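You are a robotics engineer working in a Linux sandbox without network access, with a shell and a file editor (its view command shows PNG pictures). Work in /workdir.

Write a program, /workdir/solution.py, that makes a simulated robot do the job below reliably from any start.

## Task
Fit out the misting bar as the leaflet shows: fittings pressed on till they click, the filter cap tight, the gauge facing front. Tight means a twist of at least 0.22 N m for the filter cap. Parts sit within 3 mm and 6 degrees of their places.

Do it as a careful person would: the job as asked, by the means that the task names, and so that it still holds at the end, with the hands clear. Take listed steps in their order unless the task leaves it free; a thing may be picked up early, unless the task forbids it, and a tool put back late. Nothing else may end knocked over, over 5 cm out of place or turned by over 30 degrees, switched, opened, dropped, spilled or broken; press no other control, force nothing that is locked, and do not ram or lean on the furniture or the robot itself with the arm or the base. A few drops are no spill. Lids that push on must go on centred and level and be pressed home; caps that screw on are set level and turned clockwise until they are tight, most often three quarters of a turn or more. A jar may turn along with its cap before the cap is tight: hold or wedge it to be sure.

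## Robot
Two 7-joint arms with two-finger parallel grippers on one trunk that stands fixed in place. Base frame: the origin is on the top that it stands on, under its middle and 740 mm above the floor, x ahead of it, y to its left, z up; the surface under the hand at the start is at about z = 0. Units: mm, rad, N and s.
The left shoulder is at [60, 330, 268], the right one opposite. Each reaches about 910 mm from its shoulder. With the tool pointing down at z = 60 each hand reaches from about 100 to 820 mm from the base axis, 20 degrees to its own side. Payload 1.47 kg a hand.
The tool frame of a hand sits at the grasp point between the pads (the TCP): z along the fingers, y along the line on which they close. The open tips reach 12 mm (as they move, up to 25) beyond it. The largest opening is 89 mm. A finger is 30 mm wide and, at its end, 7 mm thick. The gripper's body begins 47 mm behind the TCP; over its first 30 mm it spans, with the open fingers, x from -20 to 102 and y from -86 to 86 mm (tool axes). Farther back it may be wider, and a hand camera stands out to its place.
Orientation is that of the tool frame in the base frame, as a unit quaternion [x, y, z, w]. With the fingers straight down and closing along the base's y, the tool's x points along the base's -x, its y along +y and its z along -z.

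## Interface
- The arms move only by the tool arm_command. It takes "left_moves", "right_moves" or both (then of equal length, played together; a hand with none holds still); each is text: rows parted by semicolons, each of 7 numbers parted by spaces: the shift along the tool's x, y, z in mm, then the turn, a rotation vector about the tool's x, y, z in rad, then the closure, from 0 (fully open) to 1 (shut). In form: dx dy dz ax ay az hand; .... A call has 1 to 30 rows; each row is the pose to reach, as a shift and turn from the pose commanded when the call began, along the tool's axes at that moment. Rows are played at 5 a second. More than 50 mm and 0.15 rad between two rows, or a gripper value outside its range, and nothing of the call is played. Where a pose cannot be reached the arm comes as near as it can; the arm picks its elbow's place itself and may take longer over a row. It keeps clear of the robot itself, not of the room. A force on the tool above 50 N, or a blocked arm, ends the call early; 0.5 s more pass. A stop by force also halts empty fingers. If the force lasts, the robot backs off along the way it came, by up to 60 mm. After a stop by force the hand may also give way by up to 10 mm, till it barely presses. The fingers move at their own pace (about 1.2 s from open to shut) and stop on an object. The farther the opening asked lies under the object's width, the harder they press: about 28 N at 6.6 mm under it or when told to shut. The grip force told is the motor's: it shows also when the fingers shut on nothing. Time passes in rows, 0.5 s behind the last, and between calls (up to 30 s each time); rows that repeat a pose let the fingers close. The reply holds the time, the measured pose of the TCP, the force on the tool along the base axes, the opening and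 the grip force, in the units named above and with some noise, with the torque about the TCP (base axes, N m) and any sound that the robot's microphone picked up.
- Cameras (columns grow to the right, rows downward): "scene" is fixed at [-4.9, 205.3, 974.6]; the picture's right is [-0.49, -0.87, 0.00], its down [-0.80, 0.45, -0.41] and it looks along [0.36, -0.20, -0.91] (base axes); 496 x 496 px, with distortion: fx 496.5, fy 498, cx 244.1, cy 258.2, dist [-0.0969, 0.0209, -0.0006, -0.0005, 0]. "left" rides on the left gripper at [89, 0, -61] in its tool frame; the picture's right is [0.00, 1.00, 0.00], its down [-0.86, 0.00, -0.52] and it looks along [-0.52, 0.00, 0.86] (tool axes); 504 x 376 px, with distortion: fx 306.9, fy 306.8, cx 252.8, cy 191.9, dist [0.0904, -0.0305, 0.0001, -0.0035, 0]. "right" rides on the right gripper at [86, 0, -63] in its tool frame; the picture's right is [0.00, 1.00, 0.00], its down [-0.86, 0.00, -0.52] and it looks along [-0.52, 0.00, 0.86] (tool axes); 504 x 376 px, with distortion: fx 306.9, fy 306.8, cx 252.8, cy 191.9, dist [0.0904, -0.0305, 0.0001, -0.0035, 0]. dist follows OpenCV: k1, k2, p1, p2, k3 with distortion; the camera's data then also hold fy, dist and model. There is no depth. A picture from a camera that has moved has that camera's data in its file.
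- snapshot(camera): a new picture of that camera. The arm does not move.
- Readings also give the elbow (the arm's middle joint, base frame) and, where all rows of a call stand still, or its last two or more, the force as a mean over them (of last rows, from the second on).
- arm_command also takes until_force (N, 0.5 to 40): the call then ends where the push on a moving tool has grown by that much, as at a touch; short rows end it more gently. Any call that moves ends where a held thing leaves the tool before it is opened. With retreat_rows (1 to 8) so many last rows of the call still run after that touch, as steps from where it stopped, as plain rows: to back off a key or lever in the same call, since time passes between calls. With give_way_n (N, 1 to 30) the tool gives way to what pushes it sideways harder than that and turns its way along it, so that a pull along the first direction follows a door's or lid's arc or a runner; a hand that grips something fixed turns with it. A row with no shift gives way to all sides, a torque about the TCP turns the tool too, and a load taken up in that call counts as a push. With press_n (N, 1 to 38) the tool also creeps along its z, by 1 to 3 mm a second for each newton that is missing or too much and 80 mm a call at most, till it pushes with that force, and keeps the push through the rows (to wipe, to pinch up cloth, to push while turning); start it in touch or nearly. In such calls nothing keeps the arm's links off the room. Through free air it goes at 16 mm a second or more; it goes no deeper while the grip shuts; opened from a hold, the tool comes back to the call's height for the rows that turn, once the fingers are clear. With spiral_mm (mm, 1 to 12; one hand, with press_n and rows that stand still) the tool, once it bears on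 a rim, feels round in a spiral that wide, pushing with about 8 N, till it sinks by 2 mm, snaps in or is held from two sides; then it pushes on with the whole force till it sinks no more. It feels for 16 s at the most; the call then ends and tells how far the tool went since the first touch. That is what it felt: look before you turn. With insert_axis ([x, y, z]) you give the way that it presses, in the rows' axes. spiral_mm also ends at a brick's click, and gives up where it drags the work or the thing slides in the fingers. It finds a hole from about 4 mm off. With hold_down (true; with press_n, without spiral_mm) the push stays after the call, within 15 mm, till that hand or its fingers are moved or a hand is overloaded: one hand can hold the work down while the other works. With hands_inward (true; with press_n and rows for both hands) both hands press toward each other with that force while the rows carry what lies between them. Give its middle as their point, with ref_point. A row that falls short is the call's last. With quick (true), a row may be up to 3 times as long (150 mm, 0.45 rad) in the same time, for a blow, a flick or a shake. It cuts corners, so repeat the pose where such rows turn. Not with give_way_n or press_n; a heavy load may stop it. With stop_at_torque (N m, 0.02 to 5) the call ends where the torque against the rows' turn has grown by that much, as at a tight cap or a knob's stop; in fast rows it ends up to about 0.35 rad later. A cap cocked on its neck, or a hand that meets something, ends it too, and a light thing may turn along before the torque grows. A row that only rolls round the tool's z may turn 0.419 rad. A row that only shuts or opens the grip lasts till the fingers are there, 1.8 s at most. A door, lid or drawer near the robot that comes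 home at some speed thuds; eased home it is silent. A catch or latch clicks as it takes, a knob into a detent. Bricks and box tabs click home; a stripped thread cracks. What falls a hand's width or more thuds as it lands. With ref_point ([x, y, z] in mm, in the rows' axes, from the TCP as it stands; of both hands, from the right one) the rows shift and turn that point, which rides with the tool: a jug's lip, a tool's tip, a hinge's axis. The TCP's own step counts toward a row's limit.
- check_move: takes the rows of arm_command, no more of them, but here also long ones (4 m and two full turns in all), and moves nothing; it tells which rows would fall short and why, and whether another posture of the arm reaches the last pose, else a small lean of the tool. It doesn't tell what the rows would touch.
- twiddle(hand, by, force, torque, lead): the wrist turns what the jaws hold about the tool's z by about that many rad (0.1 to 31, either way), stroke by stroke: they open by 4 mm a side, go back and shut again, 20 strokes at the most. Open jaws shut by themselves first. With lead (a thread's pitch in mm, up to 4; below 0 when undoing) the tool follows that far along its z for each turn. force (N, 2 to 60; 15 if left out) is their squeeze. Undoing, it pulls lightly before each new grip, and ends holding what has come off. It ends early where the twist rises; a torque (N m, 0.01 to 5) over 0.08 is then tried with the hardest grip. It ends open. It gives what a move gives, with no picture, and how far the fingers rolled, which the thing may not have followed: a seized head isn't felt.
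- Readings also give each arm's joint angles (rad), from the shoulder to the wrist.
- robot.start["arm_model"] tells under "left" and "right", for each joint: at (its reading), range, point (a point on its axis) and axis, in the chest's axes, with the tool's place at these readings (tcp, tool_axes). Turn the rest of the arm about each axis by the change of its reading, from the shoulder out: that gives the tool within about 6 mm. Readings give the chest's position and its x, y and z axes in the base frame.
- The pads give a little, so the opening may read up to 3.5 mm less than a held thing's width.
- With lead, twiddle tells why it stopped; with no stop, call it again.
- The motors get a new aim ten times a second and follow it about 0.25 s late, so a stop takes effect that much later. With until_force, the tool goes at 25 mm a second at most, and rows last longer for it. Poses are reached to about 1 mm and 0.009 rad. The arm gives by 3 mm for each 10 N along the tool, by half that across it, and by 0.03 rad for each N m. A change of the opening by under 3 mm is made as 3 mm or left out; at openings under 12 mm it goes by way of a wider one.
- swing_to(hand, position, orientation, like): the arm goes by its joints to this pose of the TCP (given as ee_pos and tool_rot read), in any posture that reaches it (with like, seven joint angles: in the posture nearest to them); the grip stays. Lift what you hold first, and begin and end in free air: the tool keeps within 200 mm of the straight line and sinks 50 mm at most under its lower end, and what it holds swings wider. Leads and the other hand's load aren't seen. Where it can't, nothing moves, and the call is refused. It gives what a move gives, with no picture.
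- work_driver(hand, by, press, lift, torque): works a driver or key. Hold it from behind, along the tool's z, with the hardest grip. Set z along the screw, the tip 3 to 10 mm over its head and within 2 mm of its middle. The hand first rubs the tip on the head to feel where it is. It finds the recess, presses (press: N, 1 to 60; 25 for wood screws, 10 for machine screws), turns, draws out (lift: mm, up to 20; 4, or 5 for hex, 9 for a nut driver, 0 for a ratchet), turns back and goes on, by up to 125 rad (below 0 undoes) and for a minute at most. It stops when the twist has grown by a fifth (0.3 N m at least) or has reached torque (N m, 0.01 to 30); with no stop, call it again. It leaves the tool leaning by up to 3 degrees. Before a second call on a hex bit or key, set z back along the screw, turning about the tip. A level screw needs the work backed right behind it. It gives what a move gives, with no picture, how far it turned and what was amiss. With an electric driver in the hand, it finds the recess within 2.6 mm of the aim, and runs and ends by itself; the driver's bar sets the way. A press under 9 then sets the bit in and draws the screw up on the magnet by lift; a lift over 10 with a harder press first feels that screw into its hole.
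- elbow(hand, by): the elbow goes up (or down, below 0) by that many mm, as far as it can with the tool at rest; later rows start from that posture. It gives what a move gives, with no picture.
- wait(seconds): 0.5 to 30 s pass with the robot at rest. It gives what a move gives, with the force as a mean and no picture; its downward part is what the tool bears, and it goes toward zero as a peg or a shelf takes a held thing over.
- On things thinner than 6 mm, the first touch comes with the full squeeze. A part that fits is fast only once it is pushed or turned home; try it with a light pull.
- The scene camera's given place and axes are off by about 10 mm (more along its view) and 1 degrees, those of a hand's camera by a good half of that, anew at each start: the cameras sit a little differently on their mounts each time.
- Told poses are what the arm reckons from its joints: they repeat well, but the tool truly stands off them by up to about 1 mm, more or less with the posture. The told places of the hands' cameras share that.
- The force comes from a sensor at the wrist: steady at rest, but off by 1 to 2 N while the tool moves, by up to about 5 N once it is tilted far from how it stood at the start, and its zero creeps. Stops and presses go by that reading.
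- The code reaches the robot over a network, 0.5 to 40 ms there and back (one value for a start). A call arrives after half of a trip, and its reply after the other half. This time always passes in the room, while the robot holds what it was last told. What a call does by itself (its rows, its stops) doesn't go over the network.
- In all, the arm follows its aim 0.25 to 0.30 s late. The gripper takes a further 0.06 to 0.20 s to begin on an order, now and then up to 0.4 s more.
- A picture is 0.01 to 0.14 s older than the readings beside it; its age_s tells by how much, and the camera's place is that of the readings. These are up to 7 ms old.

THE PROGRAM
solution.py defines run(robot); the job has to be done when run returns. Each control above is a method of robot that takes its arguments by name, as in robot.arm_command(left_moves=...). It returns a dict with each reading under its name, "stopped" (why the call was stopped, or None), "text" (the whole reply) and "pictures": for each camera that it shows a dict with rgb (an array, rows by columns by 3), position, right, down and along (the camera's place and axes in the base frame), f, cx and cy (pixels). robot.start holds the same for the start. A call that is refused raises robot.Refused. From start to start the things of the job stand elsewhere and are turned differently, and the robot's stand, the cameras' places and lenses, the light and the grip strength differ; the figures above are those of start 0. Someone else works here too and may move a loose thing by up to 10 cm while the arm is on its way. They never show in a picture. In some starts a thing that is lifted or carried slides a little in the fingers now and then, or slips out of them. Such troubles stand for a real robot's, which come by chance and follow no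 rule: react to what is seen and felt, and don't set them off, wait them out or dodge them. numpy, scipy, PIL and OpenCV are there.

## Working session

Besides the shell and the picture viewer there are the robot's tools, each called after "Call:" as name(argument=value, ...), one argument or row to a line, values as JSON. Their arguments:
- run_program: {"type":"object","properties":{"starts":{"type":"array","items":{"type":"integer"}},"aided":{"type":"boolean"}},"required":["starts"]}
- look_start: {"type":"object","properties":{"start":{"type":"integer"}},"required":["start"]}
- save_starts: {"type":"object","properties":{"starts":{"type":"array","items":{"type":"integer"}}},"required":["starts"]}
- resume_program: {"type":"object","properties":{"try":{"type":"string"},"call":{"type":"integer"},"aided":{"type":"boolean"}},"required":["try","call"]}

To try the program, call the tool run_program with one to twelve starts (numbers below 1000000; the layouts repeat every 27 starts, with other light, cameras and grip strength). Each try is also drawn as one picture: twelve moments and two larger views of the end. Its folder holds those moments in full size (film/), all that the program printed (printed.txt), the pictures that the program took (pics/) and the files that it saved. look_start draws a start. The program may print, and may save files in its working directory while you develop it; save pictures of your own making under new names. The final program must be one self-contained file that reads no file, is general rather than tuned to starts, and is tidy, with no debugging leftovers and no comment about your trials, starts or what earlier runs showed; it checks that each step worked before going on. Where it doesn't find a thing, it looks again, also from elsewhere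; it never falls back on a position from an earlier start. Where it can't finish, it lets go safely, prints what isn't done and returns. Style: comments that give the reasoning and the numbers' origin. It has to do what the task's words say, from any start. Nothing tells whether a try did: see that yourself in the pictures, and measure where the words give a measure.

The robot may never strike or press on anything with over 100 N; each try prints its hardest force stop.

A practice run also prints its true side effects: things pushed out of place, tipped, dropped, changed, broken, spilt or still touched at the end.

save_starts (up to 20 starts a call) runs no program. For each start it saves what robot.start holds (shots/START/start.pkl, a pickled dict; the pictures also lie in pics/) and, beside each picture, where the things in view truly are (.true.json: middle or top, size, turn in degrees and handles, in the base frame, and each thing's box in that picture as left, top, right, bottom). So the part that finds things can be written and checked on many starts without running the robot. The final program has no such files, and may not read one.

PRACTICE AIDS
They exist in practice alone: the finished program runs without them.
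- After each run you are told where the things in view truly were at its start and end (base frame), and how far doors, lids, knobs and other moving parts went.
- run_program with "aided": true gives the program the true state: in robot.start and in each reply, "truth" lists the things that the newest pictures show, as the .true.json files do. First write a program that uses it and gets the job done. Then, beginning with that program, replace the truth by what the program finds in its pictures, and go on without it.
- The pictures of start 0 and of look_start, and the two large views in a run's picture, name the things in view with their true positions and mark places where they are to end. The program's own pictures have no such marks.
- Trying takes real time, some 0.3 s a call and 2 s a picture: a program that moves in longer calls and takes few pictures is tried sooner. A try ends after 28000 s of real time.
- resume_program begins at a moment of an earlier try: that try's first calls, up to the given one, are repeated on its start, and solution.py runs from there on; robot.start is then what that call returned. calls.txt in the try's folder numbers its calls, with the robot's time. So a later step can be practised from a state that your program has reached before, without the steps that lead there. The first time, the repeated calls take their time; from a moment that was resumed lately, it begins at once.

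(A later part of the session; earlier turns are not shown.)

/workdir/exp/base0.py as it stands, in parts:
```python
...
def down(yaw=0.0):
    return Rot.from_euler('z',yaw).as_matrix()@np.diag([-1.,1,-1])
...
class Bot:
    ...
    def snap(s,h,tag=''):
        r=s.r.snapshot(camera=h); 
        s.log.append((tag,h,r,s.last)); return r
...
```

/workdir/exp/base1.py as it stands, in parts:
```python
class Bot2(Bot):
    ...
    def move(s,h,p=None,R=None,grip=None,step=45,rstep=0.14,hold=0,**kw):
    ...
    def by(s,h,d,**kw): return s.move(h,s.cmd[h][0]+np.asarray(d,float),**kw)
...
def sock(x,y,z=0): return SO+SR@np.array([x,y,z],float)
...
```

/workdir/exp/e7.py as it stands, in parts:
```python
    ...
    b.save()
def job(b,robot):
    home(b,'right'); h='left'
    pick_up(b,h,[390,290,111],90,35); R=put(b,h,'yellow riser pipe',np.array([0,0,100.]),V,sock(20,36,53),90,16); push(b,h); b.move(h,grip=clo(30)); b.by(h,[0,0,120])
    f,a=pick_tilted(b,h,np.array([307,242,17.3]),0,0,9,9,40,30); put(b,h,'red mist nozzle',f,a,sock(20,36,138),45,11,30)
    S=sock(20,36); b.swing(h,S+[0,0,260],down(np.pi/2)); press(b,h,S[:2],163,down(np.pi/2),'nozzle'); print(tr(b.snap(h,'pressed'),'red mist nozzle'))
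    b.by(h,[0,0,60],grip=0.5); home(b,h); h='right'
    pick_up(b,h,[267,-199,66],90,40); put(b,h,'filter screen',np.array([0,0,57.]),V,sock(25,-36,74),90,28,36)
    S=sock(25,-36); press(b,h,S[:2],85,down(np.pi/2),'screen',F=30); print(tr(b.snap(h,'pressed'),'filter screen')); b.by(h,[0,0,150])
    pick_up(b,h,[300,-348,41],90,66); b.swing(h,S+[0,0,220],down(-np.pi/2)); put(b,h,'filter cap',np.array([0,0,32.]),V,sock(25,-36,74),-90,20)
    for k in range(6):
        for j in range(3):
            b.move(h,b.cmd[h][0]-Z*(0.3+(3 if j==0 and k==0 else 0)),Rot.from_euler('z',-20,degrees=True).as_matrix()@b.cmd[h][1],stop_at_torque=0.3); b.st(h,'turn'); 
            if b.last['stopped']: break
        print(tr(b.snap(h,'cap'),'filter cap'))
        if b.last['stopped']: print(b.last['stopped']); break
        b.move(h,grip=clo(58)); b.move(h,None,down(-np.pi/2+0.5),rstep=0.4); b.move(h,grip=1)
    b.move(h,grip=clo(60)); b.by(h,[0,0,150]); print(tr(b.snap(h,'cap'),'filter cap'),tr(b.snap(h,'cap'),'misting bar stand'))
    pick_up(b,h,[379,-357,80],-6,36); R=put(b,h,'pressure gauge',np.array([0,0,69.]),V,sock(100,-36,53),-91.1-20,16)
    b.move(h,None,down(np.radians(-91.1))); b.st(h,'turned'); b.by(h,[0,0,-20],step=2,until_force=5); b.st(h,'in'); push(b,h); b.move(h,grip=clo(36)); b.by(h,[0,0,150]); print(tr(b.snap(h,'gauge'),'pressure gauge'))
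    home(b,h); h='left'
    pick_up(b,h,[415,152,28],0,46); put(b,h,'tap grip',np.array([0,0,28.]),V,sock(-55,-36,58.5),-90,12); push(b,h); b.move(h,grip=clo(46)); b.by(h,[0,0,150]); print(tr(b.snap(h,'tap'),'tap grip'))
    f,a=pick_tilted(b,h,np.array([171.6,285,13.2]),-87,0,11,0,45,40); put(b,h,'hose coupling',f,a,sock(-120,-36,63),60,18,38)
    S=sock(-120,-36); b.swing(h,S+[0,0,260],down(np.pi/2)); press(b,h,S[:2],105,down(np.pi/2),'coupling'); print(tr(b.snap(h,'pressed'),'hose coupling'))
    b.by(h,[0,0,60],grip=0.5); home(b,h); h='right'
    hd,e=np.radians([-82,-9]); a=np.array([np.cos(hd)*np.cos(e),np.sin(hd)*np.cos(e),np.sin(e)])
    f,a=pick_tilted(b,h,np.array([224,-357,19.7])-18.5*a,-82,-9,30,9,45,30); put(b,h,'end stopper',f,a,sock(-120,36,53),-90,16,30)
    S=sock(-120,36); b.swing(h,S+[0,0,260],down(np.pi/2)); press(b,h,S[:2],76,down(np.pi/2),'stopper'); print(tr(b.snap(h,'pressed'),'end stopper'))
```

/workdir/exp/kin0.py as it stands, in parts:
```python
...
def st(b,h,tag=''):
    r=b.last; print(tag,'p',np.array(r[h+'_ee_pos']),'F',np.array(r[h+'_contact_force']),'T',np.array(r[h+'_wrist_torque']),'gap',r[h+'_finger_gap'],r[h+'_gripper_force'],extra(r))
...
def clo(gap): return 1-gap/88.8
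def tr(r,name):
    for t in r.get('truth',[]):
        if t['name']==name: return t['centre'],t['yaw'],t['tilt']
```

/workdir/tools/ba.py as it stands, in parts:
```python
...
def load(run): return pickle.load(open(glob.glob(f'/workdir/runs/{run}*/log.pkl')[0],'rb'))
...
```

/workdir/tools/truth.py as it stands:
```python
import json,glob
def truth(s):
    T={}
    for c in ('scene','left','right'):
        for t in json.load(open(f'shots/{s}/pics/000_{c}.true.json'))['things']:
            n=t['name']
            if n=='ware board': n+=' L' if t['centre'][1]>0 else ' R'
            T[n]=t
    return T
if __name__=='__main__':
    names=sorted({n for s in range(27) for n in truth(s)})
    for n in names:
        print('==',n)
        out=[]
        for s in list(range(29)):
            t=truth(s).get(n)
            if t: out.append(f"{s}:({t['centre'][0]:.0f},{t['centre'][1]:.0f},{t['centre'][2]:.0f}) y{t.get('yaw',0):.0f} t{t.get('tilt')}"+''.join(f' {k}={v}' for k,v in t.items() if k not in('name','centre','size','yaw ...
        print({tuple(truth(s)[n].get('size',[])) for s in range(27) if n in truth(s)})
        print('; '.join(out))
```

Call:
run_program(
  starts=[0],
  aided=true,
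)

```text
start 0: the program ran to its end; ended at 326 s after 227 calls; force stops 0; side effects: none; picture: runs/012_start0/film.png
truly, at the start (base frame, mm): misting bar stand middle [277.0, -33.0, 37.0], turned 179.0 degrees; filter screen middle [267.0, -199.0, 34.0], turned 42.0 degrees; red riser pipe middle [332.0, 173.0, 14.0], turned -149.0 degrees; red mist nozzle middle [323.0, 242.0, 18.0], turned -90.0 degrees; yellow riser pipe middle [390.0, 290.0, 61.0], turned -90.0 degrees; yellow mist nozzle middle [467.0, 238.0, 9.0], turned 13.0 degrees; green riser pipe middle [390.0, 350.0, 74.0], turned -90.0 degrees; green mist nozzle middle [317.0, 316.0, 18.0], turned 132.0 degrees; filter cap middle [300.0, -348.0, 22.0], turned -96.0 degrees; pressure gauge middle [379.0, -357.0, 47.0], turned -96.0 degrees; end stopper middle [224.0, -357.0, 20.0], turned -29.0 degrees; tap grip middle [415.0, 152.0, 8.0], turned -116.0 degrees; hose coupling middle [173.0, 258.0, 13.0], turned -177.0 degrees; leaflet middle [568.0, -20.0, 133.0], turned -85.0 degrees; ware board middle [310.0, 290.0, 13.0], turned -90.0 degrees
truly, at the end (base frame, mm): misting bar stand middle [277.0, -33.0, 37.0], turned 179.0 degrees; red riser pipe middle [332.0, 173.0, 14.0], turned -149.0 degrees; yellow riser pipe middle [389.0, 290.0, 61.0], turned -90.0 degrees; yellow mist nozzle middle [467.0, 238.0, 9.0], turned 13.0 degrees; green riser pipe middle [326.0, -70.0, 100.0], turned -90.0 degrees; green mist nozzle middle [326.0, -70.0, 170.0], turned 65.0 degrees; filter cap middle [253.0, 3.0, 80.0], turned 149.0 degrees; pressure gauge middle [178.0, 5.0, 73.0], turned 179.0 degrees; end stopper middle [396.0, -72.0, 56.0], turned -110.0 degrees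; tap grip middle [333.0, 1.0, 55.0], turned 153.0 degrees; hose coupling middle [398.0, 0.0, 71.0], turned 82.0 degrees; ware board middle [309.0, 290.0, 13.0], turned -90.0 degrees; leaflet middle [569.0, -20.0, 133.0], turned -85.0 degrees; ware board middle [304.0, -303.0, 13.0], turned -96.0 degrees
  4.4] T [-0.05  0.05  0.03] g 48.7 27.1   t 271.8
turn p [253.    5.  102.9] e [0. 0. 0.] [0.2 0.3 0.1] F [-0.8 -1.7  5.9] T [-0.02  0.05  0.03] g 48.7 27.4   t 273.2
turn p [253.7   4.7 102.9] e [0. 0. 0.] [0.4 0.1 0.2] F [-0.5  0.3  4.8] T [-0.09  0.06  0.04] g 48.7 27.2   t 274.6
turn p [254.4   4.4 103. ] e [0. 0. 0.] [ 0.3 -0.  -0.1] F [1.9 0.1 5.9] T [ 0.02 -0.03  0.05] g 48.7 27.5   t 276.0
([253.0, 3.0, 83.0], -171.0, 0)
turn p [252.8   3.7  99.3] e [0. 0. 0.] [ 0.1  0.1 -0.1] F [2.8 1.3 4.8] T [-0.15  0.06  0.04] g 48.4 27.2   t 282.4
turn p [252.9   3.8  99. ] e [0. 0. 0.] [0.1 0.1 0.2] F [3.1 1.2 4.7] T [-0.13  0.05  0.04] g 48.4 27.0   t 283.8
turn p [253.2   3.8  98.8] e [0. 0. 0.] [ 0.2  0.1 -0.2] F [ 1.1 -2.2  8.5] T [-0.08  0.07  0.04] g 48.4 27.2   t 285.1
turn p [253.3   3.6  98.6] e [0. 0. 0.] [ 0.3 -0.   0. ] F [ 3.5 -1.8  6.1] T [-0.07  0.06  0.03] g 48.4 26.3   t 286.5
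([253.0, 3.0, 82.0], 89.0, 0)
turn p [252.3   4.5  96.2] e [0. 0. 0.] [ 0.2 -0.3 -0.2] F [ 2.2 -0.8  6.5] T [-0.07  0.03  0.04] g 48.4 27.7   t 292.9
turn p [253.1   4.5  96. ] e [0. 0. 0.] [ 0.1 -0.2  0. ] F [2.9 4.5 2.1] T [-0.22  0.14  0.04] g 48.4 27.2   t 294.3
turn p [253.6   4.4  95.8] e [0. 0. 0.] [ 0.  -0.3  0.2] F [3.  1.3 5.7] T [-0.14  0.04  0.04] g 48.4 27.2   t 295.7
turn p [254.1   4.1  95.7] e [0. 0. 0.] [ 0.2 -0.4  0.2] F [6.3 2.5 3.9] T [-0.17  0.06  0.03] g 48.4 27.9   t 297.1
([253.0, 3.0, 81.0], -11.0, 0)
turn p [252.6   4.1  92.6] e [0. 0. 0.] [ 0.1 -0.2 -0.1] F [2.9 0.9 4.8] T [ 0.08 -0.06  0.04] g 48.7 26.9   t 303.5
turn p [252.9   4.3  92.4] e [0. 0. 0.] [ 0.2 -0.3 -0.1] F [2.6 0.9 4.8] T [-0.03 -0.34  0.04] g 48.7 27.2   t 304.9
turn p [253.3   4.1  92.2] e [0. 0. 0.] [ 0.2 -0.5  0. ] F [4.  3.  3.6] T [ 0.06 -0.08  0.05] g 48.7 27.2   t 306.4
turn p [253.5   4.2  92. ] e [0. 0. 0.] [ 0.  -0.5  0. ] F [4.5 1.8 5.4] T [-0.12 -0.32  0.04] g 48.7 27.0   t 307.8
([253.0, 3.0, 80.0], -111.0, 0)
turn p [252.2   4.4  88.3] e [0. 0. 0.] [ 0.2 -0.1  0.1] F [2.1 0.2 6.7] T [-0.03 -0.03  0.03] g 48.4 27.1   t 314.0
turn p [253.    4.5  88.1] e [0. 0. 0.] [ 0.2 -0.2 -0.1] F [1.  1.7 6.3] T [ 0.08 -0.05  0.04] g 48.4 26.9   t 315.4
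turn p [253.5   4.4  87.9] e [0. 0. 0.] [ 0.2 -0.3  0.3] F [1.8 2.7 3.9] T [ 0.06 -0.04  0.04] g 48.4 27.1   t 316.8
turn p [254.    3.9  87.7] e [0. 0. 0.] [ 0.1 -0.3  0.2] F [3.8 2.7 5.1] T [ 0.01 -0.02  0.04] g 48.4 26.5   t 318.2
([253.0, 3.0, 80.0], 149.0, 0)
([253.0, 3.0, 80.0], 149.0, 0) ([277.0, -33.0, 37.0], 179.0, 0)
```

```bash
cd /workdir && cut -c1-200 runs/012_start0/printed.txt | head -120
```

```text
grip p [ 226.4 -376.    39.2] e [-0.27  0.02 -0.36] [-0.1  0.1  0.2] F [1.2 0.  0.6] T [-0.06  0.11  0.13] g 19.6 28.0   t 12.6
end stopper over [396.66 -70.74  53.  ] ([397.0, -71.0, 76.0], -101.0, 2)
in p [396.7 -95.2  74.6] e [ 0.04 -1.84  0.  ] [-0.2  0.  -0.1] F [ 0.7 -3.5  1.8] T [-0.02  0.12  0.19] g 16.0 27.9  stopped in row 11 t 24.0
   depth 12.763712216276573
([397.0, -70.0, 57.0], -105.0, 0)
open p [396.6 -92.8  74.7] e [-0.06  0.56  0.1 ] [-0.2  0.  -0.1] F [ 1.6 -0.2  0.2] T [-0.01  0.12  0.19] g 29.7 0.1   t 25.2
([397.0, -70.0, 57.0], -110.0, 0)
stopper touch p [396.6 -70.5  99.7] e [-0.06  0.24  0.  ] [-0.2  0.  -0.2] F [-0.1 -0.1  0.8] T [0.02 0.01 0.  ] g 0.0 22.5  stopped in row 7  t 34.0
   push ['6N -0.1', '14N -0.3', '20N -0.7', '25N -0.9', '32N -1.5']
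   end p [396.5 -70.7  98.2] e [ 2.34  1.44 16.  ] [-0.2 -0.3 -0.1] F [-9.6 -8.7 31.9] T [-0.22  0.26  0.01] g 0.0 22.3 snap  t 37.9
([397.0, -71.0, 56.0], -110.0, 0)
grip p [ 378.9 -357.    80.1] e [-0.1  0.   0.1] [-0.  -0.2 -0.2] F [-0.1  0.1  0.3] T [-0.02 -0.01  0.  ] g 42.0 27.1   t 49.9
pressure gauge over [178.12   5.59  53.  ] ([178.0, 5.0, 94.0], 159.0, 0)
in p [178.1   6.  107.9] e [-0.02  0.41  0.  ] [0.1 0.2 0.1] F [-0.1 -0.2  0.4] T [ 0.   -0.01  0.  ] g 42.0 27.4  stopped in row 12 t 59.6
   depth 14.099999999999994
([178.0, 6.0, 74.0], 159.0, 0)
turned p [178.1   5.9 107.9] e [-0.02  0.31  0.  ] [0.  0.  0.2] F [-0.1  0.   0.3] T [0.   0.03 0.  ] g 42.0 27.4   t 60.8
in p [178.1   5.9 107.9] e [-0.02  0.31  0.  ] [-0.1  0.1  0.1] F [-0.1 -0.2  0.8] T [-0.04  0.02 -0.01] g 42.0 27.4  stopped in row 3  t 61.9
   push ['7N -0.1', '16N -0.2', '21N -0.9', '24N -1.8', '26N -3.4', '26N -7.3']
   end p [177.9   6.3 100.6] e [ 1.68  6.11 13.7 ] [ 1.  -0.3  0.1] F [-1.6 -3.3 26. ] T [-0.05  0.03  0.  ] g 41.7 27.1 snap  t 66.7
([178.0, 5.0, 73.0], 179.0, 0)
turned p [177.8   5.6  98.6] e [ 1.58  5.41 11.7 ] [ 0.9 -0.2  0. ] F [ 0.3 -0.8 -1.7] T [ 0.   -0.06  0.26] g 42.0 27.4  stopped in row 2  t 67.6
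([178.0, 5.0, 73.0], 179.0, 0)
turned p [177.8   6.   98.7] e [ 1.58  5.81 11.8 ] [ 0.9 -0.3  0.5] F [ 0.7  0.  -3. ] T [0.01 0.02 0.49] g 41.7 27.1   t 68.4
([178.0, 5.0, 73.0], 179.0, 0)
grip p [415.2 151.8  28.2] e [ 0.2 -0.2  0.2] [-0.2 -0.1  0.1] F [-0.2 -0.1  0.3] T [0.   0.01 0.  ] g 33.6 28.0   t 85.1
tap grip over [333.09   2.53  58.5 ] ([334.0, 3.0, 71.0], 154.0, 0)
in p [333.1   2.   84.5] e [ 0.01 -0.53  0.  ] [-0.   0.2  0.1] F [-0.8  0.1  0.3] T [-0.02  0.02  0.  ] g 33.6 27.8  stopped in row 7  t 98.6
   depth 2.0
spiral p [332.4   2.5  76.4] e [0. 0. 0.] [-0.4 -0.4 -0. ] F [-0.3  0.   1.5] T [0. 0. 0.] g 33.6 27.9  stopped in row 2  t 101.6
topped in row 2 (left hand): it sank and bears again, or is held from two sides; the commanded pose is now the measured one stopped in row 2 (left hand): it sank and bears again, or is held from two s
([333.0, 3.0, 56.0], 154.0, 0)
   push ['7N 0.0', '15N -0.1', '22N -0.4', '26N -1.5']
   end p [332.6   1.9  74.9] e [ 1.6 -2.3 12.5] [-0.8 -0.6 -0. ] F [-6.8  7.5 25.9] T [0.06 0.14 0.02] g 33.6 27.7 snap  t 104.8
([333.0, 3.0, 55.0], 154.0, 0)
grip p [172.4 266.4  38.8] e [-0.19  0.22  0.24] [ 0.2 -0.  -0. ] F [ 0.  -0.4 -0.3] T [ 0.12 -0.01  0.  ] g 24.9 27.9   t 113.5
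hose coupling over [398.08   1.25  63.  ] ([398.0, 1.0, 95.0], 82.0, 1)
in p [411.2  23.2  74.5] e [ 0.44 -0.01  0.  ] [ 0.3 -0.   0.2] F [-0.2  0.5 -1. ] T [ 0.04 -0.09  0.15] g 24.9 27.4  stopped in row 10 t 122.2
   depth 7.348885271170673
([398.0, 1.0, 82.0], 83.0, 1)
open p [411.4  23.   75.7] e [ 0.64 -0.21  1.2 ] [ 0.3 -0.   0.2] F [ 0.   0.6 -0.1] T [-0.07 -0.01  0.05] g 38.4 0.1   t 123.4
([398.0, 1.0, 82.0], 83.0, 1)
coupling touch p [398.2   0.6 134.3] e [ 0.12 -0.65  0.  ] [-0.  -0.2  0.3] F [-0.1 -0.2  0.2] T [ 0.04 -0.03  0.  ] g 0.0 20.4  stopped in row 5  t 132.0
   push ['4N -0.2', '8N -1.0', '8N -4.9', '12N -5.6', '16N -6.4', '22N -7.0', '27N -7.1', '27N -10.8']
   end p [398.7   0.4 123.5] e [ 5.12 -3.75 17.2 ] [-0.5 -1.   0.3] F [-2.7  3.5 26.6] T [ 0.16  0.13 -0.01] g 0.0 21.8 snap  t 138.4
([398.0, 2.0, 71.0], 83.0, 1)
grip p [390.4 350.  136.2] e [0.4 0.  0.2] [0.2 0.1 0.2] F [ 0.1 -0.1  0.2] T [0.03 0.03 0.  ] g 16.8 28.1   t 146.7
green riser pipe over [326.67 -69.36  53.  ] ([328.0, -69.0, 120.0], -90.0, 0)
in p [326.9 -69.3 176.3] e [0.23 0.06 0.  ] [0.  0.2 0.2] F [-0.7 -0.3  0.2] T [ 0.06 -0.01  0.  ] g 16.8 28.2  stopped in row 6  t 153.4
   depth 1.6999999999999886
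spiral p [327.1 -71.6 164.2] e [0. 0. 0.] [ 0.2 -0.1  0. ] F [-0.4  0.8  1.2] T [0.05 0.04 0.  ] g 16.8 27.6  stopped in row 2  t 156.2
topped in row 2 (left hand): it sank and bears again, or is held from two sides; the commanded pose is now the measured one stopped in row 2 (left hand): it sank and bears again, or is held from two s
([327.0, -70.0, 101.0], -90.0, 1)
   push ['7N -0.1', '12N -0.3', '15N -0.7', '20N -1.8']
   end p [326.5 -70.8 162.4] e [ 0.3 -2.6 12.2] [-0.3 -0.3 -0.2] F [-5.3  6.2 20.4] T [ 0.08  0.22 -0.01] g 16.8 27.9 snap  t 159.4
grip p [317.5 316.8  40.1] e [ 0.14  0.48 -0.04] [-0.1  0.  -0. ] F [ 0.1 -0.1 -0.4] T [0.06 0.01 0.01] g 17.9 27.5   t 169.8
green mist nozzle over [326.67 -69.36 163.  ] ([328.0, -68.0, 184.0], 62.0, 0)
in p [342.2 -54.6 176.6] e [-0.48 -1.25  0.  ] [ 0.   0.  -0.1] F [-1.7 -1.7 -1.2] T [-0.06 -0.01  0.08] g 17.9 28.1  stopped in row 6  t 177.4
   depth 1.9203788309932293
spiral p [340.9 -55.6 172.2] e [0. 0. 0.] [-0.7 -0.2  1.9] F [ 2.2 -1.4  9.2] T [-0.23  0.05  0.1 ] g 17.9 28.0   t 194.6
1.0]] None    depth 6.320378830993235
([326.0, -70.0, 173.0], 65.0, 1)
open p [341.2 -55.6 172.2] e [0.3 0.  0. ] [-0.7 -0.3  2.1] F [-0.4  0.6 -0.3] T [-0.08 -0.05  0.1 ] g 30.0 0.1   t 196.2
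([327.0, -70.0, 173.0], 65.0, 1)
nozzle touch p [327.6 -69.4 215. ] e [ 0.93 -0.04  0.  ] [ 0.2 -0.2  0. ] F [-0.3 -0.2  0.4] T [ 0.04 -0.03  0.  ] g 0.0 21.3  stopped in row 6  t 204.6
   push ['5N -0.1', '10N -0.6', '12N -2.6', '16N -3.9']
   end p [328.  -70.  211.1] e [ 1.23 -2.14 10.1 ] [-0.3 -0.3  0. ] F [-1.9  1.4 15.6] T [0.03 0.11 0.01] g 0.0 22.2 snap  t 207.8
([326.0, -70.0, 170.0], 65.0, 1)
grip p [ 267.  -198.8   66. ] e [0.  0.2 0. ] [-0.  -0.2  0.1] F [0.1 0.2 0.3] T [ 0.   -0.05  0.  ] g 23.5 28.4   t 219.8
filter screen over [253.1    4.11  74.  ] ([253.0, 5.0, 103.0], -139.0, 0)
in p [252.9   3.9 127.9] e [-0.2  -0.21  0.  ] [ 0.1  0.2 -0.2] F [-0.2 -0.1 -0.4] T [-0.04 -0.03  0.  ] g 23.5 27.9  stopped in row 6  t 228.6
   depth 3.0999999999999943
([253.0, 4.0, 96.0], -139.0, 0)
open p [252.9   3.9 128. ] e [-0.2  -0.21  0.1 ] [ 0.1  0.2 -0.2] F [-0.1  0.1  0. ] T [-0.02 -0.03  0.  ] g 35.6 0.1   t 229.8
([253.0, 4.0, 60.0], -139.0, 0)
grip p [ 300.  -348.    45.1] e [0.  0.  0.1] [-0.1  0.1 -0.1] F [-0.1 -0.1  0.3] T [ 0.01 -0.02  0.01] g 48.7 27.1   t 239.2
cap down p [252.7   3.5 109.7] e [-0.4  -0.61  0.  ] [-0.4  0.3 -0.1] F [ 0.6  0.9 -1.8] T [-0.1   0.03  0.01] g 48.4 26.2  stopped in row 9  t 248.7
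([253.0, 3.0, 86.0], 130.0, 0)
turn p [252.9   3.5 109.4] e [0. 0. 0.] [0.1 0.4 0.2] F [-1.  -2.3  4.3] T [-0.19  0.17  0.04] g 48.4 26.8   t 250.1
turn p [253.1   3.6 109.2] e [0. 0. 0.] [-0.1  0.2  0.2] F [-2.2 -4.5  5.6] T [-0.16  0.15  0.03] g 48.4 26.3   t 251.5
turn p [253.2   3.7 109. ] e [0. 0. 0.] [ 0.1  0.2 -0.2] F [-1.3 -5.9  5.9] T [-0.05  0.21  0.03] g 48.4 26.4   t 252.8
turn p [253.4   3.6 108.8] e [0. 0. 0.] [ 0.1  0.4 -0.1] F [-2.3 -8.   6.9] T [-0.01  0.07  0.04] g 48.4 26.2   t 254.2
([253.0, 3.0, 85.0], 29.0, 0)
turn p [252.5   4.3 106.1] e [0. 0. 0.] [-0.3  0.2 -0. ] F [-1.4 -6.6  5. ] T [ 0.   -0.06  0.02] g 48.7 27.2   t 261.1
turn p [253.1   4.5 106.1] e [0. 0. 0.] [-0.2  0.2  0.2] F [-3.5 -6.   7.3] T [-0.19  0.1   0.03] g 48.7 27.3   t 262.5
turn p [253.6   4.4 105.9] e [0. 0. 0.] [-0.2  0.3  0. ] F [-0.8 -5.7  6.2] T [-0.01  0.01  0.04] g 48.7 27.3   t 263.9
turn p [254.    4.3 105.5] e [0. 0. 0.] [-0.1  0.3  0. ] F [-0.7 -5.8  6.3] T [0.   0.01 0.04] g 48.7 27.9   t 265.3
([253.0, 3.0, 84.0], -70.0, 0)
turn p [252.4   5.  103.4] e [0. 0. 0.] [-0.1  0.2  0.3] F [-1.  -2.1  4.4] T [-0.05  0.05  0.03] g 48.7 27.1   t 271.8
turn p [253.    5.  102.9] e [0. 0. 0.] [0.2 0.3 0.1] F [-0.8 -1.7  5.9] T [-0.02  0.05  0.03] g 48.7 27.4   t 273.2
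turn p [253.7   4.7 102.9] e [0. 0. 0.] [0.4 0.1 0.2] F [-0.5  0.3  4.8] T [-0.09  0.06  0.04] g 48.7 27.2   t 274.6
turn p [254.4   4.4 103. ] e [0. 0. 0.] [ 0.3 -0.  -0.1] F [1.9 0.1 5.9] T [ 0.02 -0.03  0.05] g 48.7 27.5   t 276.0
([253.0, 3.0, 83.0], -171.0, 0)
turn p [252.8   3.7  99.3] e [0. 0. 0.] [ 0.1  0.1 -0.1] F [2.8 1.3 4.8] T [-0.15  0.06  0.04] g 48.4 27.2   t 282.4
turn p [252.9   3.8  99. ] e [0. 0. 0.] [0.1 0.1 0.2] F [3.1 1.2 4.7] T [-0.13  0.05  0.04] g 48.4 27.0   t 283.8
turn p [253.2   3.8  98.8] e [0. 0. 0.] [ 0.2  0.1 -0.2] F [ 1.1 -2.2  8.5] T [-0.08  0.07  0.04] g 48.4 27.2   t 285.1
turn p [253.3   3.6  98.6] e [0. 0. 0.] [ 0.3 -0.   0. ] F [ 3.5 -1.8  6.1] T [-0.07  0.06  0.03] g 48.4 26.3   t 286.5
([253.0, 3.0, 82.0], 89.0, 0)
turn p [252.3   4.5  96.2] e [0. 0. 0.] [ 0.2 -0.3 -0.2] F [ 2.2 -0.8  6.5] T [-0.07  0.03  0.04] g 48.4 27.7   t 292.9
turn p [253.1   4.5  96. ] e [0. 0. 0.] [ 0.1 -0.2  0. ] F [2.9 4.5 2.1] T [-0.22  0.14  0.04] g 48.4 27.2   t 294.3
turn p [253.6   4.4  95.8] e [0. 0. 0.] [ 0.  -0.3  0.2] F [3.  1.3 5.7] T [-0.14  0.04  0.04] g 48.4 27.2   t 295.7
turn p [254.1   4.1  95.7] e [0. 0. 0.] [ 0.2 -0.4  0.2] F [6.3 2.5 3.9] T [-0.17  0.06  0.03] g 48.4 27.9   t 297.1
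([253.0, 3.0, 81.0], -11.0, 0)
turn p [252.6   4.1  92.6] e [0. 0. 0.] [ 0.1 -0.2 -0.1] F [2.9 0.9 4.8] T [ 0.08 -0.06  0.04] g 48.7 26.9   t 303.5
turn p [252.9   4.3  92.4] e [0. 0. 0.] [ 0.2 -0.3 -0.1] F [2.6 0.9 4.8] T [-0.03 -0.34  0.04] g 48.7 27.2   t 304.9
turn p [253.3   4.1  92.2] e [0. 0. 0.] [ 0.2 -0.5  0. ] F [4.  3.  3.6] T [ 0.06 -0.08  0.05] g 48.7 27.2   t 306.4
turn p [253.5   4.2  92. ] e [0. 0. 0.] [ 0.  -0.5  0. ] F [4.5 1.8 5.4] T [-0.12 -0.32  0.04] g 48.7 27.0   t 307.8
([253.0, 3.0, 80.0], -111.0, 0)
turn p [252.2   4.4  88.3] e [0. 0. 0.] [ 0.2 -0.1  0.1] F [2.1 0.2 6.7] T [-0.03 -0.03  0.03] g 48.4 27.1   t 314.0
turn p [253.    4.5  88.1] e [0. 0. 0.] [ 0.2 -0.2 -0.1] F [1.  1.7 6.3] T [ 0.08 -0.05  0.04] g 48.4 26.9   t 315.4
turn p [253.5   4.4  87.9] e [0. 0. 0.] [ 0.2 -0.3  0.3] F [1.8 2.7 3.9] T [ 0.06 -0.04  0.04] g 48.4 27.1   t 316.8
turn p [254.    3.9  87.7] e [0. 0. 0.] [ 0.1 -0.3  0.2] F [3.8 2.7 5.1] T [ 0.01 -0.02  0.04] g 48.4 26.5   t 318.2
([253.0, 3.0, 80.0], 149.0, 0)
([253.0, 3.0, 80.0], 149.0, 0) ([277.0, -33.0, 37.0], 179.0, 0)
```

View /workdir/runs/012_start0/film.png

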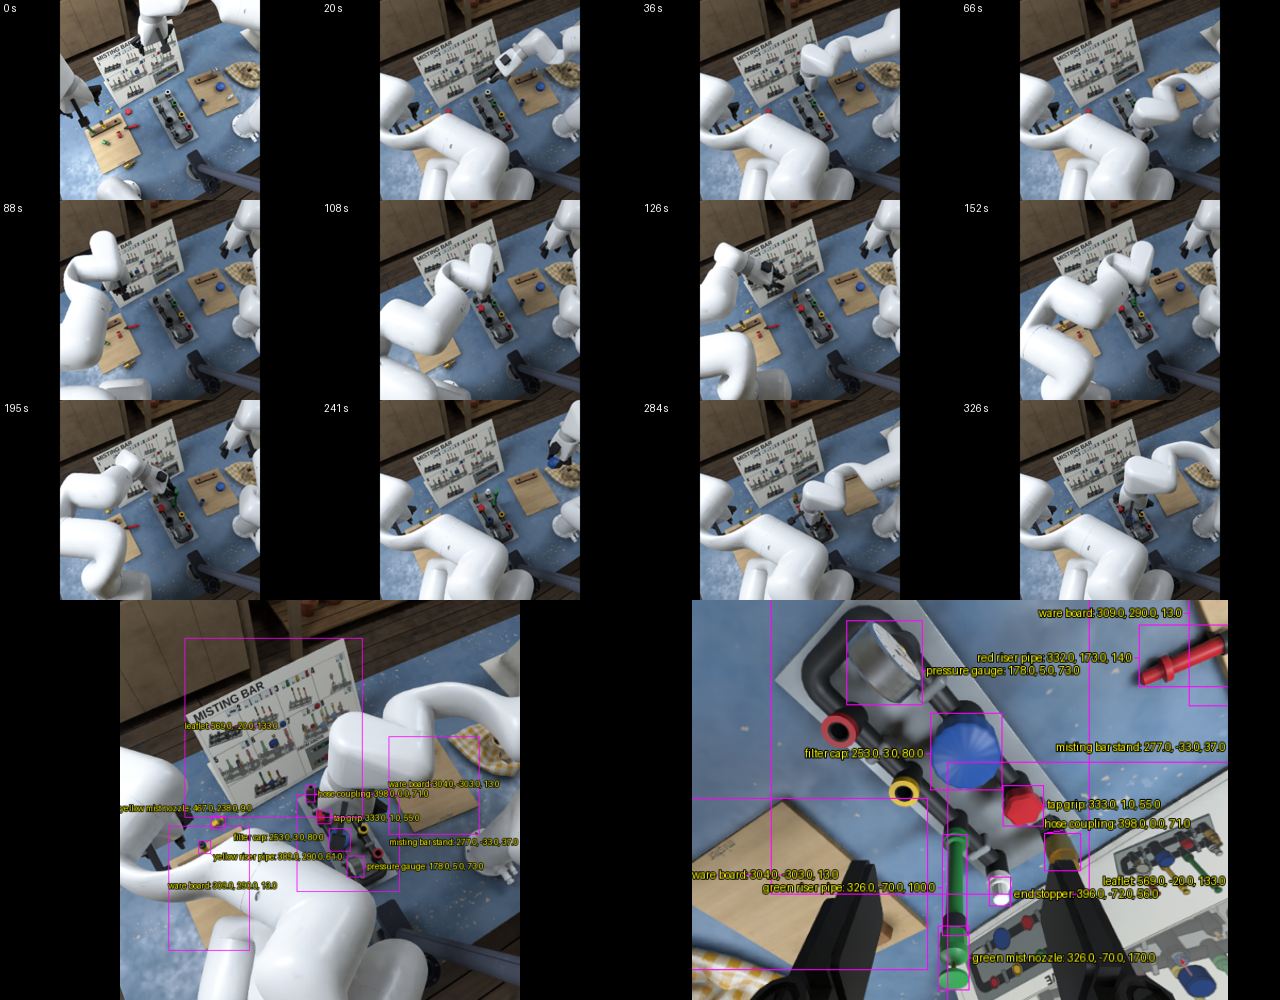

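```bash
cd /workdir
tail -8 runs/012_start0/calls.txt | cut -c1-200; python3 - <<'E'
s=open('exp/e7.py').read()
s=s[:s.index('def job')]+'''def job(b,robot):
    h='right'; S=sock(25,-36); b.grip[h]=clo(60)
    R0=down(np.radians(-91+50)); b.move(h,S+[0,0,105],R0); b.move(h,grip=1); b.st(h,'grip')
    for k in range(14):
        for j in range(2):
            b.move(h,b.cmd[h][0]-Z*0.42,Rot.from_euler('z',-50,degrees=True).as_matrix()@b.cmd[h][1],stop_at_torque=0.35,rstep=0.12); b.st(h,'turn'); 
            if b.last['stopped']: break
        print(tr(b.snap(h,'cap'),'filter cap'))
        if b.last['stopped']: print(b.last['stopped']); break
        b.move(h,grip=clo(58)); b.move(h,None,R0,rstep=0.4); b.move(h,grip=1)
    for k in range(4):
        b.move(h,hold=2); b.st(h,'rest'); b.move(h,None,Rot.from_euler('z',-1,degrees=True).as_matrix()@b.cmd[h][1]); b.st(h,'more'); print(tr(b.snap(h,'cap'),'filter cap'))
        if b.last[h+'_wrist_torque'][2]>0.6: break
    b.move(h,grip=clo(60)); b.by(h,[0,0,150]); print(tr(b.snap(h,'cap'),'filter cap'),tr(b.snap(h,'cap'),'misting bar stand'))
'''
open('exp/e9.py','w').write(s)
E
cat exp/base0.py exp/kin0.py exp/base1.py exp/e9.py > solution.py
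```

```text
220 318.2 s snapshot
221 319.8 s arm_command
222 321.4 s arm_command
223 323.4 s arm_command
224 324.4 s arm_command
225 325.8 s arm_command
226 325.8 s snapshot
227 325.8 s snapshot
```

Call:
resume_program(
  try="012_start0",
  call=227,
  aided=true,
)

```text
start 0: the program ran to its end; ended at 371 s after 39 calls; force stops 0; side effects: none; picture: runs/013_start0/film.png
truly, at the start (base frame, mm): misting bar stand middle [277.0, -33.0, 37.0], turned 179.0 degrees; filter screen middle [267.0, -199.0, 34.0], turned 42.0 degrees; red riser pipe middle [332.0, 173.0, 14.0], turned -149.0 degrees; red mist nozzle middle [323.0, 242.0, 18.0], turned -90.0 degrees; yellow riser pipe middle [390.0, 290.0, 61.0], turned -90.0 degrees; yellow mist nozzle middle [467.0, 238.0, 9.0], turned 13.0 degrees; green riser pipe middle [390.0, 350.0, 74.0], turned -90.0 degrees; green mist nozzle middle [317.0, 316.0, 18.0], turned 132.0 degrees; filter cap middle [300.0, -348.0, 22.0], turned -96.0 degrees; pressure gauge middle [379.0, -357.0, 47.0], turned -96.0 degrees; end stopper middle [224.0, -357.0, 20.0], turned -29.0 degrees; tap grip middle [415.0, 152.0, 8.0], turned -116.0 degrees; hose coupling middle [173.0, 258.0, 13.0], turned -177.0 degrees; leaflet middle [568.0, -20.0, 133.0], turned -85.0 degrees; ware board middle [310.0, 290.0, 13.0], turned -90.0 degrees
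truly, at the end (base frame, mm): misting bar stand middle [277.0, -33.0, 37.0], turned 179.0 degrees; red riser pipe middle [332.0, 173.0, 14.0], turned -149.0 degrees; red mist nozzle middle [323.0, 242.0, 18.0], turned -92.0 degrees; yellow riser pipe middle [389.0, 290.0, 61.0], turned -90.0 degrees; yellow mist nozzle middle [467.0, 238.0, 9.0], turned 13.0 degrees; green riser pipe middle [326.0, -70.0, 100.0], turned -90.0 degrees; green mist nozzle middle [326.0, -70.0, 170.0], turned 65.0 degrees; filter cap middle [253.0, 3.0, 76.0], turned 122.0 degrees; pressure gauge middle [178.0, 5.0, 73.0], turned 179.0 degrees; end stopper middle [396.0, -72.0, 56.0], turned -110.0 degrees; tap grip middle [333.0, 2.0, 55.0], turned 153.0 degrees; hose coupling middle [398.0, 0.0, 71.0], turned 82.0 degrees; ware board middle [309.0, 290.0, 13.0], turned -90.0 degrees; leaflet middle [569.0, -20.0, 133.0], turned -85.0 degrees; ware board middle [304.0, -303.0, 13.0], turned -96.0 degrees
 0.01] g 47.9 27.4   t 328.8
turn p [253.1   3.4 103.9] e [-0.   -0.71 -0.68] [ 0.   0.3 -0.1] F [-2.2 -3.5  1.3] T [ 0.01 -0.07  0.04] g 47.9 27.6   t 331.0
turn p [253.1   3.3 103.5] e [-0.   -0.81 -0.66] [0.1 0.1 0. ] F [-1.7 -3.   1.4] T [-0.12  0.12  0.01] g 47.9 27.0   t 333.2
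([253.0, 3.0, 79.0], 50.0, 0)
turn p [252.9   3.4 102.8] e [-0.2  -0.71 -0.94] [-0.1 -0.1 -0.1] F [-1.5 -3.2  1.3] T [0.   0.   0.03] g 48.7 27.3   t 340.1
turn p [253.2   3.5 102.6] e [ 0.1  -0.61 -0.72] [-0.2 -0.2 -0.1] F [-1.6 -3.   1.3] T [ 0.01 -0.01  0.04] g 48.7 27.6   t 342.3
([253.0, 3.0, 78.0], -50.0, 0)
turn p [253.1   3.5 102.3] e [-0.   -0.61 -0.6 ] [-0.2  0.  -0.1] F [-1.5 -2.6  1.4] T [ 0.02 -0.08  0.04] g 48.4 27.4   t 349.1
turn p [253.3   3.5 101.7] e [ 0.2  -0.61 -0.78] [-0.   0.1 -0.2] F [-1.8 -2.7  1.3] T [ 0.   -0.01  0.04] g 48.4 27.4   t 351.3
([253.0, 3.0, 77.0], -150.0, 0)
turn p [253.    3.2 101.5] e [-0.1  -0.91 -0.56] [0.1 0.2 0.2] F [-1.8 -2.1  1.1] T [0.01 0.   0.04] g 48.7 26.8   t 357.9
turn p [253.7   3.9 101.3] e [ 0.6  -0.21 -0.43] [-0.1  0.2 -0. ] F [0.9 1.1 0. ] T [ 0.06  0.03 -0.22] g 48.4 26.3  stopped in row 8  t 360.0
([253.0, 3.0, 76.0], 125.0, 0)
stopped in row 8 (right hand): the torque grew by the amount asked; the commanded pose is now the measured one
rest p [253.7   3.9 101.3] e [ 0.6  -0.21 -0.43] [-0.1  0.2  0.3] F [1.4 2.2 0. ] T [-0.01 -0.06 -0.14] g 48.4 25.6   t 361.2
more p [253.7   3.9 101.3] e [ 0.6  -0.21 -0.43] [-0.1  0.2  0.7] F [1.1 0.1 0. ] T [0.09 0.05 0.21] g 48.4 25.1   t 362.0
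([253.0, 3.0, 76.0], 125.0, 0)
rest p [253.7   3.9 101.3] e [ 0.6  -0.21 -0.43] [-0.2  0.2  0.5] F [ 0.3 -0.1  0.3] T [0.   0.   0.13] g 48.4 25.7   t 363.2
more p [253.7   3.9 101.3] e [ 0.6  -0.21 -0.43] [-0.   0.1  0.9] F [ 0.5 -0.3  0.2] T [0.13 0.2  0.39] g 48.4 25.6   t 364.0
([253.0, 3.0, 76.0], 124.0, 0)
rest p [253.7   3.9 101.3] e [ 0.6  -0.21 -0.43] [-0.   0.1  0.5] F [ 0.2 -0.2  0.1] T [-0.08 -0.08  0.24] g 48.4 25.9   t 365.2
more p [253.7   3.9 101.3] e [ 0.6  -0.21 -0.43] [-0.   0.1  1. ] F [ 0.7 -0.5  0. ] T [-0.04 -0.01  0.34] g 48.4 25.9   t 366.0
([253.0, 3.0, 76.0], 123.0, 0)
rest p [253.7   3.9 101.3] e [ 0.6  -0.21 -0.43] [-0.   0.1  0.7] F [ 0.1 -0.3  0.2] T [-0.07 -0.07  0.24] g 48.4 25.9   t 367.3
more p [253.7   3.9 101.3] e [ 0.6  -0.21 -0.43] [-0.   0.1  1.1] F [ 0.6 -0.5  0.1] T [0.16 0.19 0.46] g 48.4 25.8   t 368.1
([253.0, 3.0, 76.0], 122.0, 0)
([253.0, 3.0, 76.0], 122.0, 0) ([277.0, -33.0, 37.0], 179.0, 0)
```

```bash
cd /workdir
df -h . | tail -1; python3 - <<'E'
import pickle,numpy as np
np.set_printoptions(precision=2,suppress=True,linewidth=170)
s=pickle.load(open('shots/0/start.pkl','rb'))
print([k for k in s])
for h in ('left','right'):
    m=s['arm_model'][h]
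    for k in m: print(h,k,np.array(m[k]).tolist())
import sys; sys.path.insert(0,'tools')
from truth import truth
names=['misting bar stand','ware board L','ware board R','leaflet','red riser pipe','red mist nozzle','yellow mist nozzle','green mist nozzle','end stopper','filter screen','hose coupling','tap grip','pressure gauge']
print([n for n in sorted({n for k in range(27) for n in truth(k)})])
for k in range(27):
    T=truth(k); o=[]
    for n in names:
        t=T.get(n)
        o.append('-' if not t else '%d,%d/%d'%(t['centre'][0],t['centre'][1],t['yaw'] if n in names[:4] else t['tilt']))
    print(k,' '.join(o))
for k in (0,1,2,27,28,29): 
    s=pickle.load(open(f'shots/{k}/start.pkl','rb')); print(k,s['chest position'],s['left_ee_pos'],s['right_ee_pos'],s['arm_model']['left']['point'][0],s['pictures']['left']['f'],s['pictures']['left']['rgb'].shape)
E
```

```text
/dev/vda        252G  1.7G   80G   3% /
['stopped', 'text', 't', 'left_ee_pos', 'left_tool_rot', 'left_contact_force', 'left_wrist_torque', 'left_finger_gap', 'left_gripper_force', 'left_joint angles', 'left_elbow', 'right_ee_pos', 'right_tool_rot', 'right_contact_force', 'right_wrist_torque', 'right_finger_gap', 'right_gripper_force', 'right_joint angles', 'right_elbow', 'chest position', 'chest axes', 'pictures', 'arm_model']
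left at [1.21911, -0.90583, -0.65206, 2.20697, -0.50039, 1.70466, -2.43596]
left range [[-3.05433, 3.05433], [-2.02458, 2.05949], [-3.05433, 3.05433], [-0.05236, 3.15905], [-3.05433, 3.05433], [-1.65806, 3.10669], [-3.05433, 3.05433]]
left point [[60.0, 330.0, 0.0], [60.0, 330.0, 0.0], [-19.4, 546.5, 180.8], [19.4, 533.3, 213.6], [295.1, 348.2, 327.7], [295.1, 348.2, 327.7], [353.1, 298.6, 230.9]]
left axis [[0.0, 0.0, -1.0], [0.9388, 0.3444, 0.0], [0.2711, -0.7388, -0.617], [0.6172, 0.6253, -0.4776], [-0.7552, 0.6412, -0.1365], [0.6475, 0.7621, -0.0027], [-0.0006, 0.004, 1.0]]
left slides [False, False, False, False, False, False, False]
left tcp [353.2, 298.0, 81.1]
left tool_axes [[-1.0, -0.0013, -0.0006], [-0.0013, 1.0, -0.004], [0.0006, -0.004, -1.0]]
right at [0.42289, 0.09006, 0.23457, 1.57499, -0.02094, 1.47899, -2.48343]
right range [[-3.05433, 3.05433], [-2.02458, 2.05949], [-3.05433, 3.05433], [-0.05236, 3.15905], [-3.05433, 3.05433], [-1.65806, 3.10669], [-3.05433, 3.05433]]
right point [[60.0, -330.0, 0.0], [60.0, -330.0, 0.0], [84.0, -319.2, 291.8], [125.4, -287.2, 287.3], [401.8, -75.4, 333.0], [401.8, -75.4, 333.0], [461.9, -28.9, 236.0]]
right axis [[0.0, 0.0, 1.0], [-0.4104, 0.9119, 0.0], [0.0821, 0.0369, 0.9959], [-0.6102, 0.792, 0.0209], [0.7876, 0.6093, -0.0918], [-0.6119, 0.791, 0.0002], [-0.0002, 0.0, -1.0]]
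right slides [False, False, False, False, False, False, False]
right tcp [461.9, -28.9, 86.2]
right tool_axes [[-1.0, -0.0002, 0.0002], [-0.0002, 1.0, 0.0], [-0.0002, 0.0, -1.0]]
['end stopper', 'filter cap', 'filter screen', 'green mist nozzle', 'green riser pipe', 'hose coupling', 'leaflet', 'misting bar stand', 'pressure gauge', 'red mist nozzle', 'red riser pipe', 'tap grip', 'tea towel', 'ware board L', 'ware board R', 'yellow mist nozzle', 'yellow riser pipe']
0 277,-33/179 310,290/-90 - 568,-20/-85 332,173/79 323,242/90 467,238/90 317,316/91 224,-357/99 267,-199/0 173,258/90 415,152/0 379,-357/0
1 268,6/-22 292,294/-84 308,-265/-91 552,23/-89 327,214/93 232,240/91 400,208/90 442,295/91 252,-248/99 330,-179/0 334,265/90 175,211/30 409,-338/90
2 244,-23/155 310,290/-90 306,-291/-97 568,-93/-95 347,344/92 254,333/91 312,292/91 367,165/91 215,-411/99 212,-236/0 167,310/90 330,224/0 403,-354/0
3 270,61/168 310,290/-90 - 570,-7/-94 457,203/92 322,239/91 228,328/91 301,326/91 228,-379/99 391,-179/0 166,338/90 224,200/0 441,-324/81
4 227,-35/-17 310,290/-90 311,-299/-89 585,-68/-90 308,232/92 349,208/90 171,256/91 267,229/90 - 320,-211/0 387,138/90 278,338/0 440,-328/94
5 248,-13/-179 310,290/-90 286,-268/-79 571,-26/-91 285,227/92 381,170/91 428,160/91 451,281/90 188,-209/99 436,-229/90 330,307/90 - 412,-306/90
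6 235,-12/-3 315,298/-91 312,-309/-91 562,-3/-87 325,299/92 437,301/128 337,240/91 - 187,-181/99 457,-368/90 349,169/90 - 392,-355/0
7 244,-13/37 - - 559,-17/-87 259,227/92 330,171/91 - 344,237/90 389,-207/99 340,-304/0 - 438,286/26 425,-334/78
8 233,7/169 313,297/-88 299,-263/-90 558,1/-91 217,326/93 187,303/72 286,363/91 286,320/90 296,-195/99 235,-199/0 402,177/90 228,243/0 379,-308/0
9 252,-143/29 315,200/-88 305,-392/-90 572,-138/-88 248,67/92 169,237/90 355,181/91 192,149/73 461,-335/99 396,-475/0 396,86/87 296,203/0 429,-419/90
10 253,31/-24 310,290/-90 301,-301/-95 559,-6/-88 214,253/92 299,283/91 383,178/112 353,351/91 341,-166/99 196,-212/0 417,235/90 301,235/0 416,-372/106
11 221,127/-5 310,440/-90 294,-98/-85 537,111/-90 179,294/92 349,427/90 361,303/91 239,444/90 227,-80/99 228,-172/0 451,435/90 179,485/22 378,-136/0
12 271,-19/-87 310,290/-90 305,-293/-91 564,7/-85 263,282/92 193,277/128 198,158/91 442,312/110 203,-201/99 223,-426/90 382,184/77 200,227/0 424,-355/103
13 259,-73/5 310,290/-90 - 569,-16/-85 185,160/93 441,317/115 268,297/91 407,162/90 333,-282/99 436,-193/90 - 185,287/30 378,-380/90
14 224,24/15 310,290/-90 303,-283/-88 574,-21/-92 483,265/92 469,307/90 365,163/91 348,282/91 253,-253/99 457,-348/90 - - 385,-325/0
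15 250,75/179 305,287/-83 309,-316/-85 556,-21/-90 196,345/92 278,264/91 440,330/91 211,270/90 205,-253/99 - 186,205/78 322,276/0 393,-355/0
16 265,-121/90 310,190/-90 310,-390/-91 584,-59/-89 182,244/104 343,217/91 277,149/91 193,166/90 222,-454/99 461,-377/90 211,55/90 370,54/0 431,-425/90
17 261,-20/27 308,292/-91 278,-302/-73 558,32/-88 213,198/84 279,252/91 197,263/91 444,340/108 198,-288/99 209,-377/0 234,352/90 414,140/0 368,-321/0
18 265,-7/-96 310,290/-90 314,-284/-91 578,45/-91 311,235/92 356,206/91 219,162/90 444,333/109 430,-403/99 276,-195/0 328,291/90 196,276/0 394,-330/0
19 279,243/-91 304,562/-97 308,-55/-90 562,220/-87 351,595/92 262,600/90 150,600/91 428,569/128 420,117/99 - 331,528/90 402,402/0 447,-91/78
20 271,36/151 310,290/-90 306,-280/-94 576,-45/-88 - 310,350/0 351,225/91 443,305/91 327,-401/99 224,-342/0 427,250/90 290,259/0 383,-330/0
21 252,-115/-88 310,190/-90 310,-390/-90 558,-106/-88 477,248/93 338,262/91 273,248/91 413,39/91 352,-321/99 209,-384/0 166,107/90 400,84/29 440,-449/97
22 273,276/179 310,490/-90 - 565,152/-91 199,374/97 336,506/90 354,372/91 134,442/91 - 381,-193/0 240,535/0 323,450/0 374,-142/0
23 230,-5/7 303,283/-86 285,-286/-99 553,22/-92 206,347/92 414,171/90 192,286/91 344,217/91 252,-230/99 206,-230/0 251,349/90 259,271/0 412,-341/78
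24 272,-11/-93 310,290/-90 317,-310/-91 567,-75/-93 145,251/92 379,137/91 421,163/91 265,290/91 - 339,-270/0 224,312/90 348,229/0 396,-356/0
25 256,-15/36 310,290/-90 299,-304/-83 563,10/-87 321,316/92 363,162/90 434,300/72 416,195/90 317,-272/99 229,-380/0 271,331/90 353,212/0 436,-353/90
26 232,-20/35 301,293/-89 304,-281/-87 571,-9/-88 260,253/92 412,152/91 337,334/90 262,324/91 294,-240/99 201,-240/0 215,222/90 175,310/28 387,-321/0
0 [-0.0, -0.1, 267.9] [353.2, 298.1, 349.0] [461.9, -28.9, 354.1] [60.0, 330.0, 0.0] 306.9 (376, 504, 3)
1 [0.1, 0.1, 268.1] [393.7, 361.0, 305.6] [460.6, -41.8, 264.5] [60.0, 330.0, 0.0] 306.9 (376, 504, 3)
2 [-0.0, -0.0, 268.0] [339.0, 374.5, 361.5] [390.7, -28.2, 329.9] [60.0, 330.0, 0.0] 306.9 (376, 504, 3)
27 [-0.1, -0.1, 268.1] [422.8, 325.5, 259.3] [383.6, -77.4, 283.3] [60.0, 330.0, 0.0] 306.9 (376, 504, 3)
28 [-0.0, -0.1, 268.0] [381.7, 261.7, 323.7] [389.9, -39.7, 330.9] [60.0, 330.0, 0.0] 306.9 (376, 504, 3)
29 [-0.0, -0.1, 267.9] [353.6, 298.7, 323.9] [462.6, 9.6, 308.5] [60.0, 330.0, 0.0] 306.9 (376, 504, 3)
```

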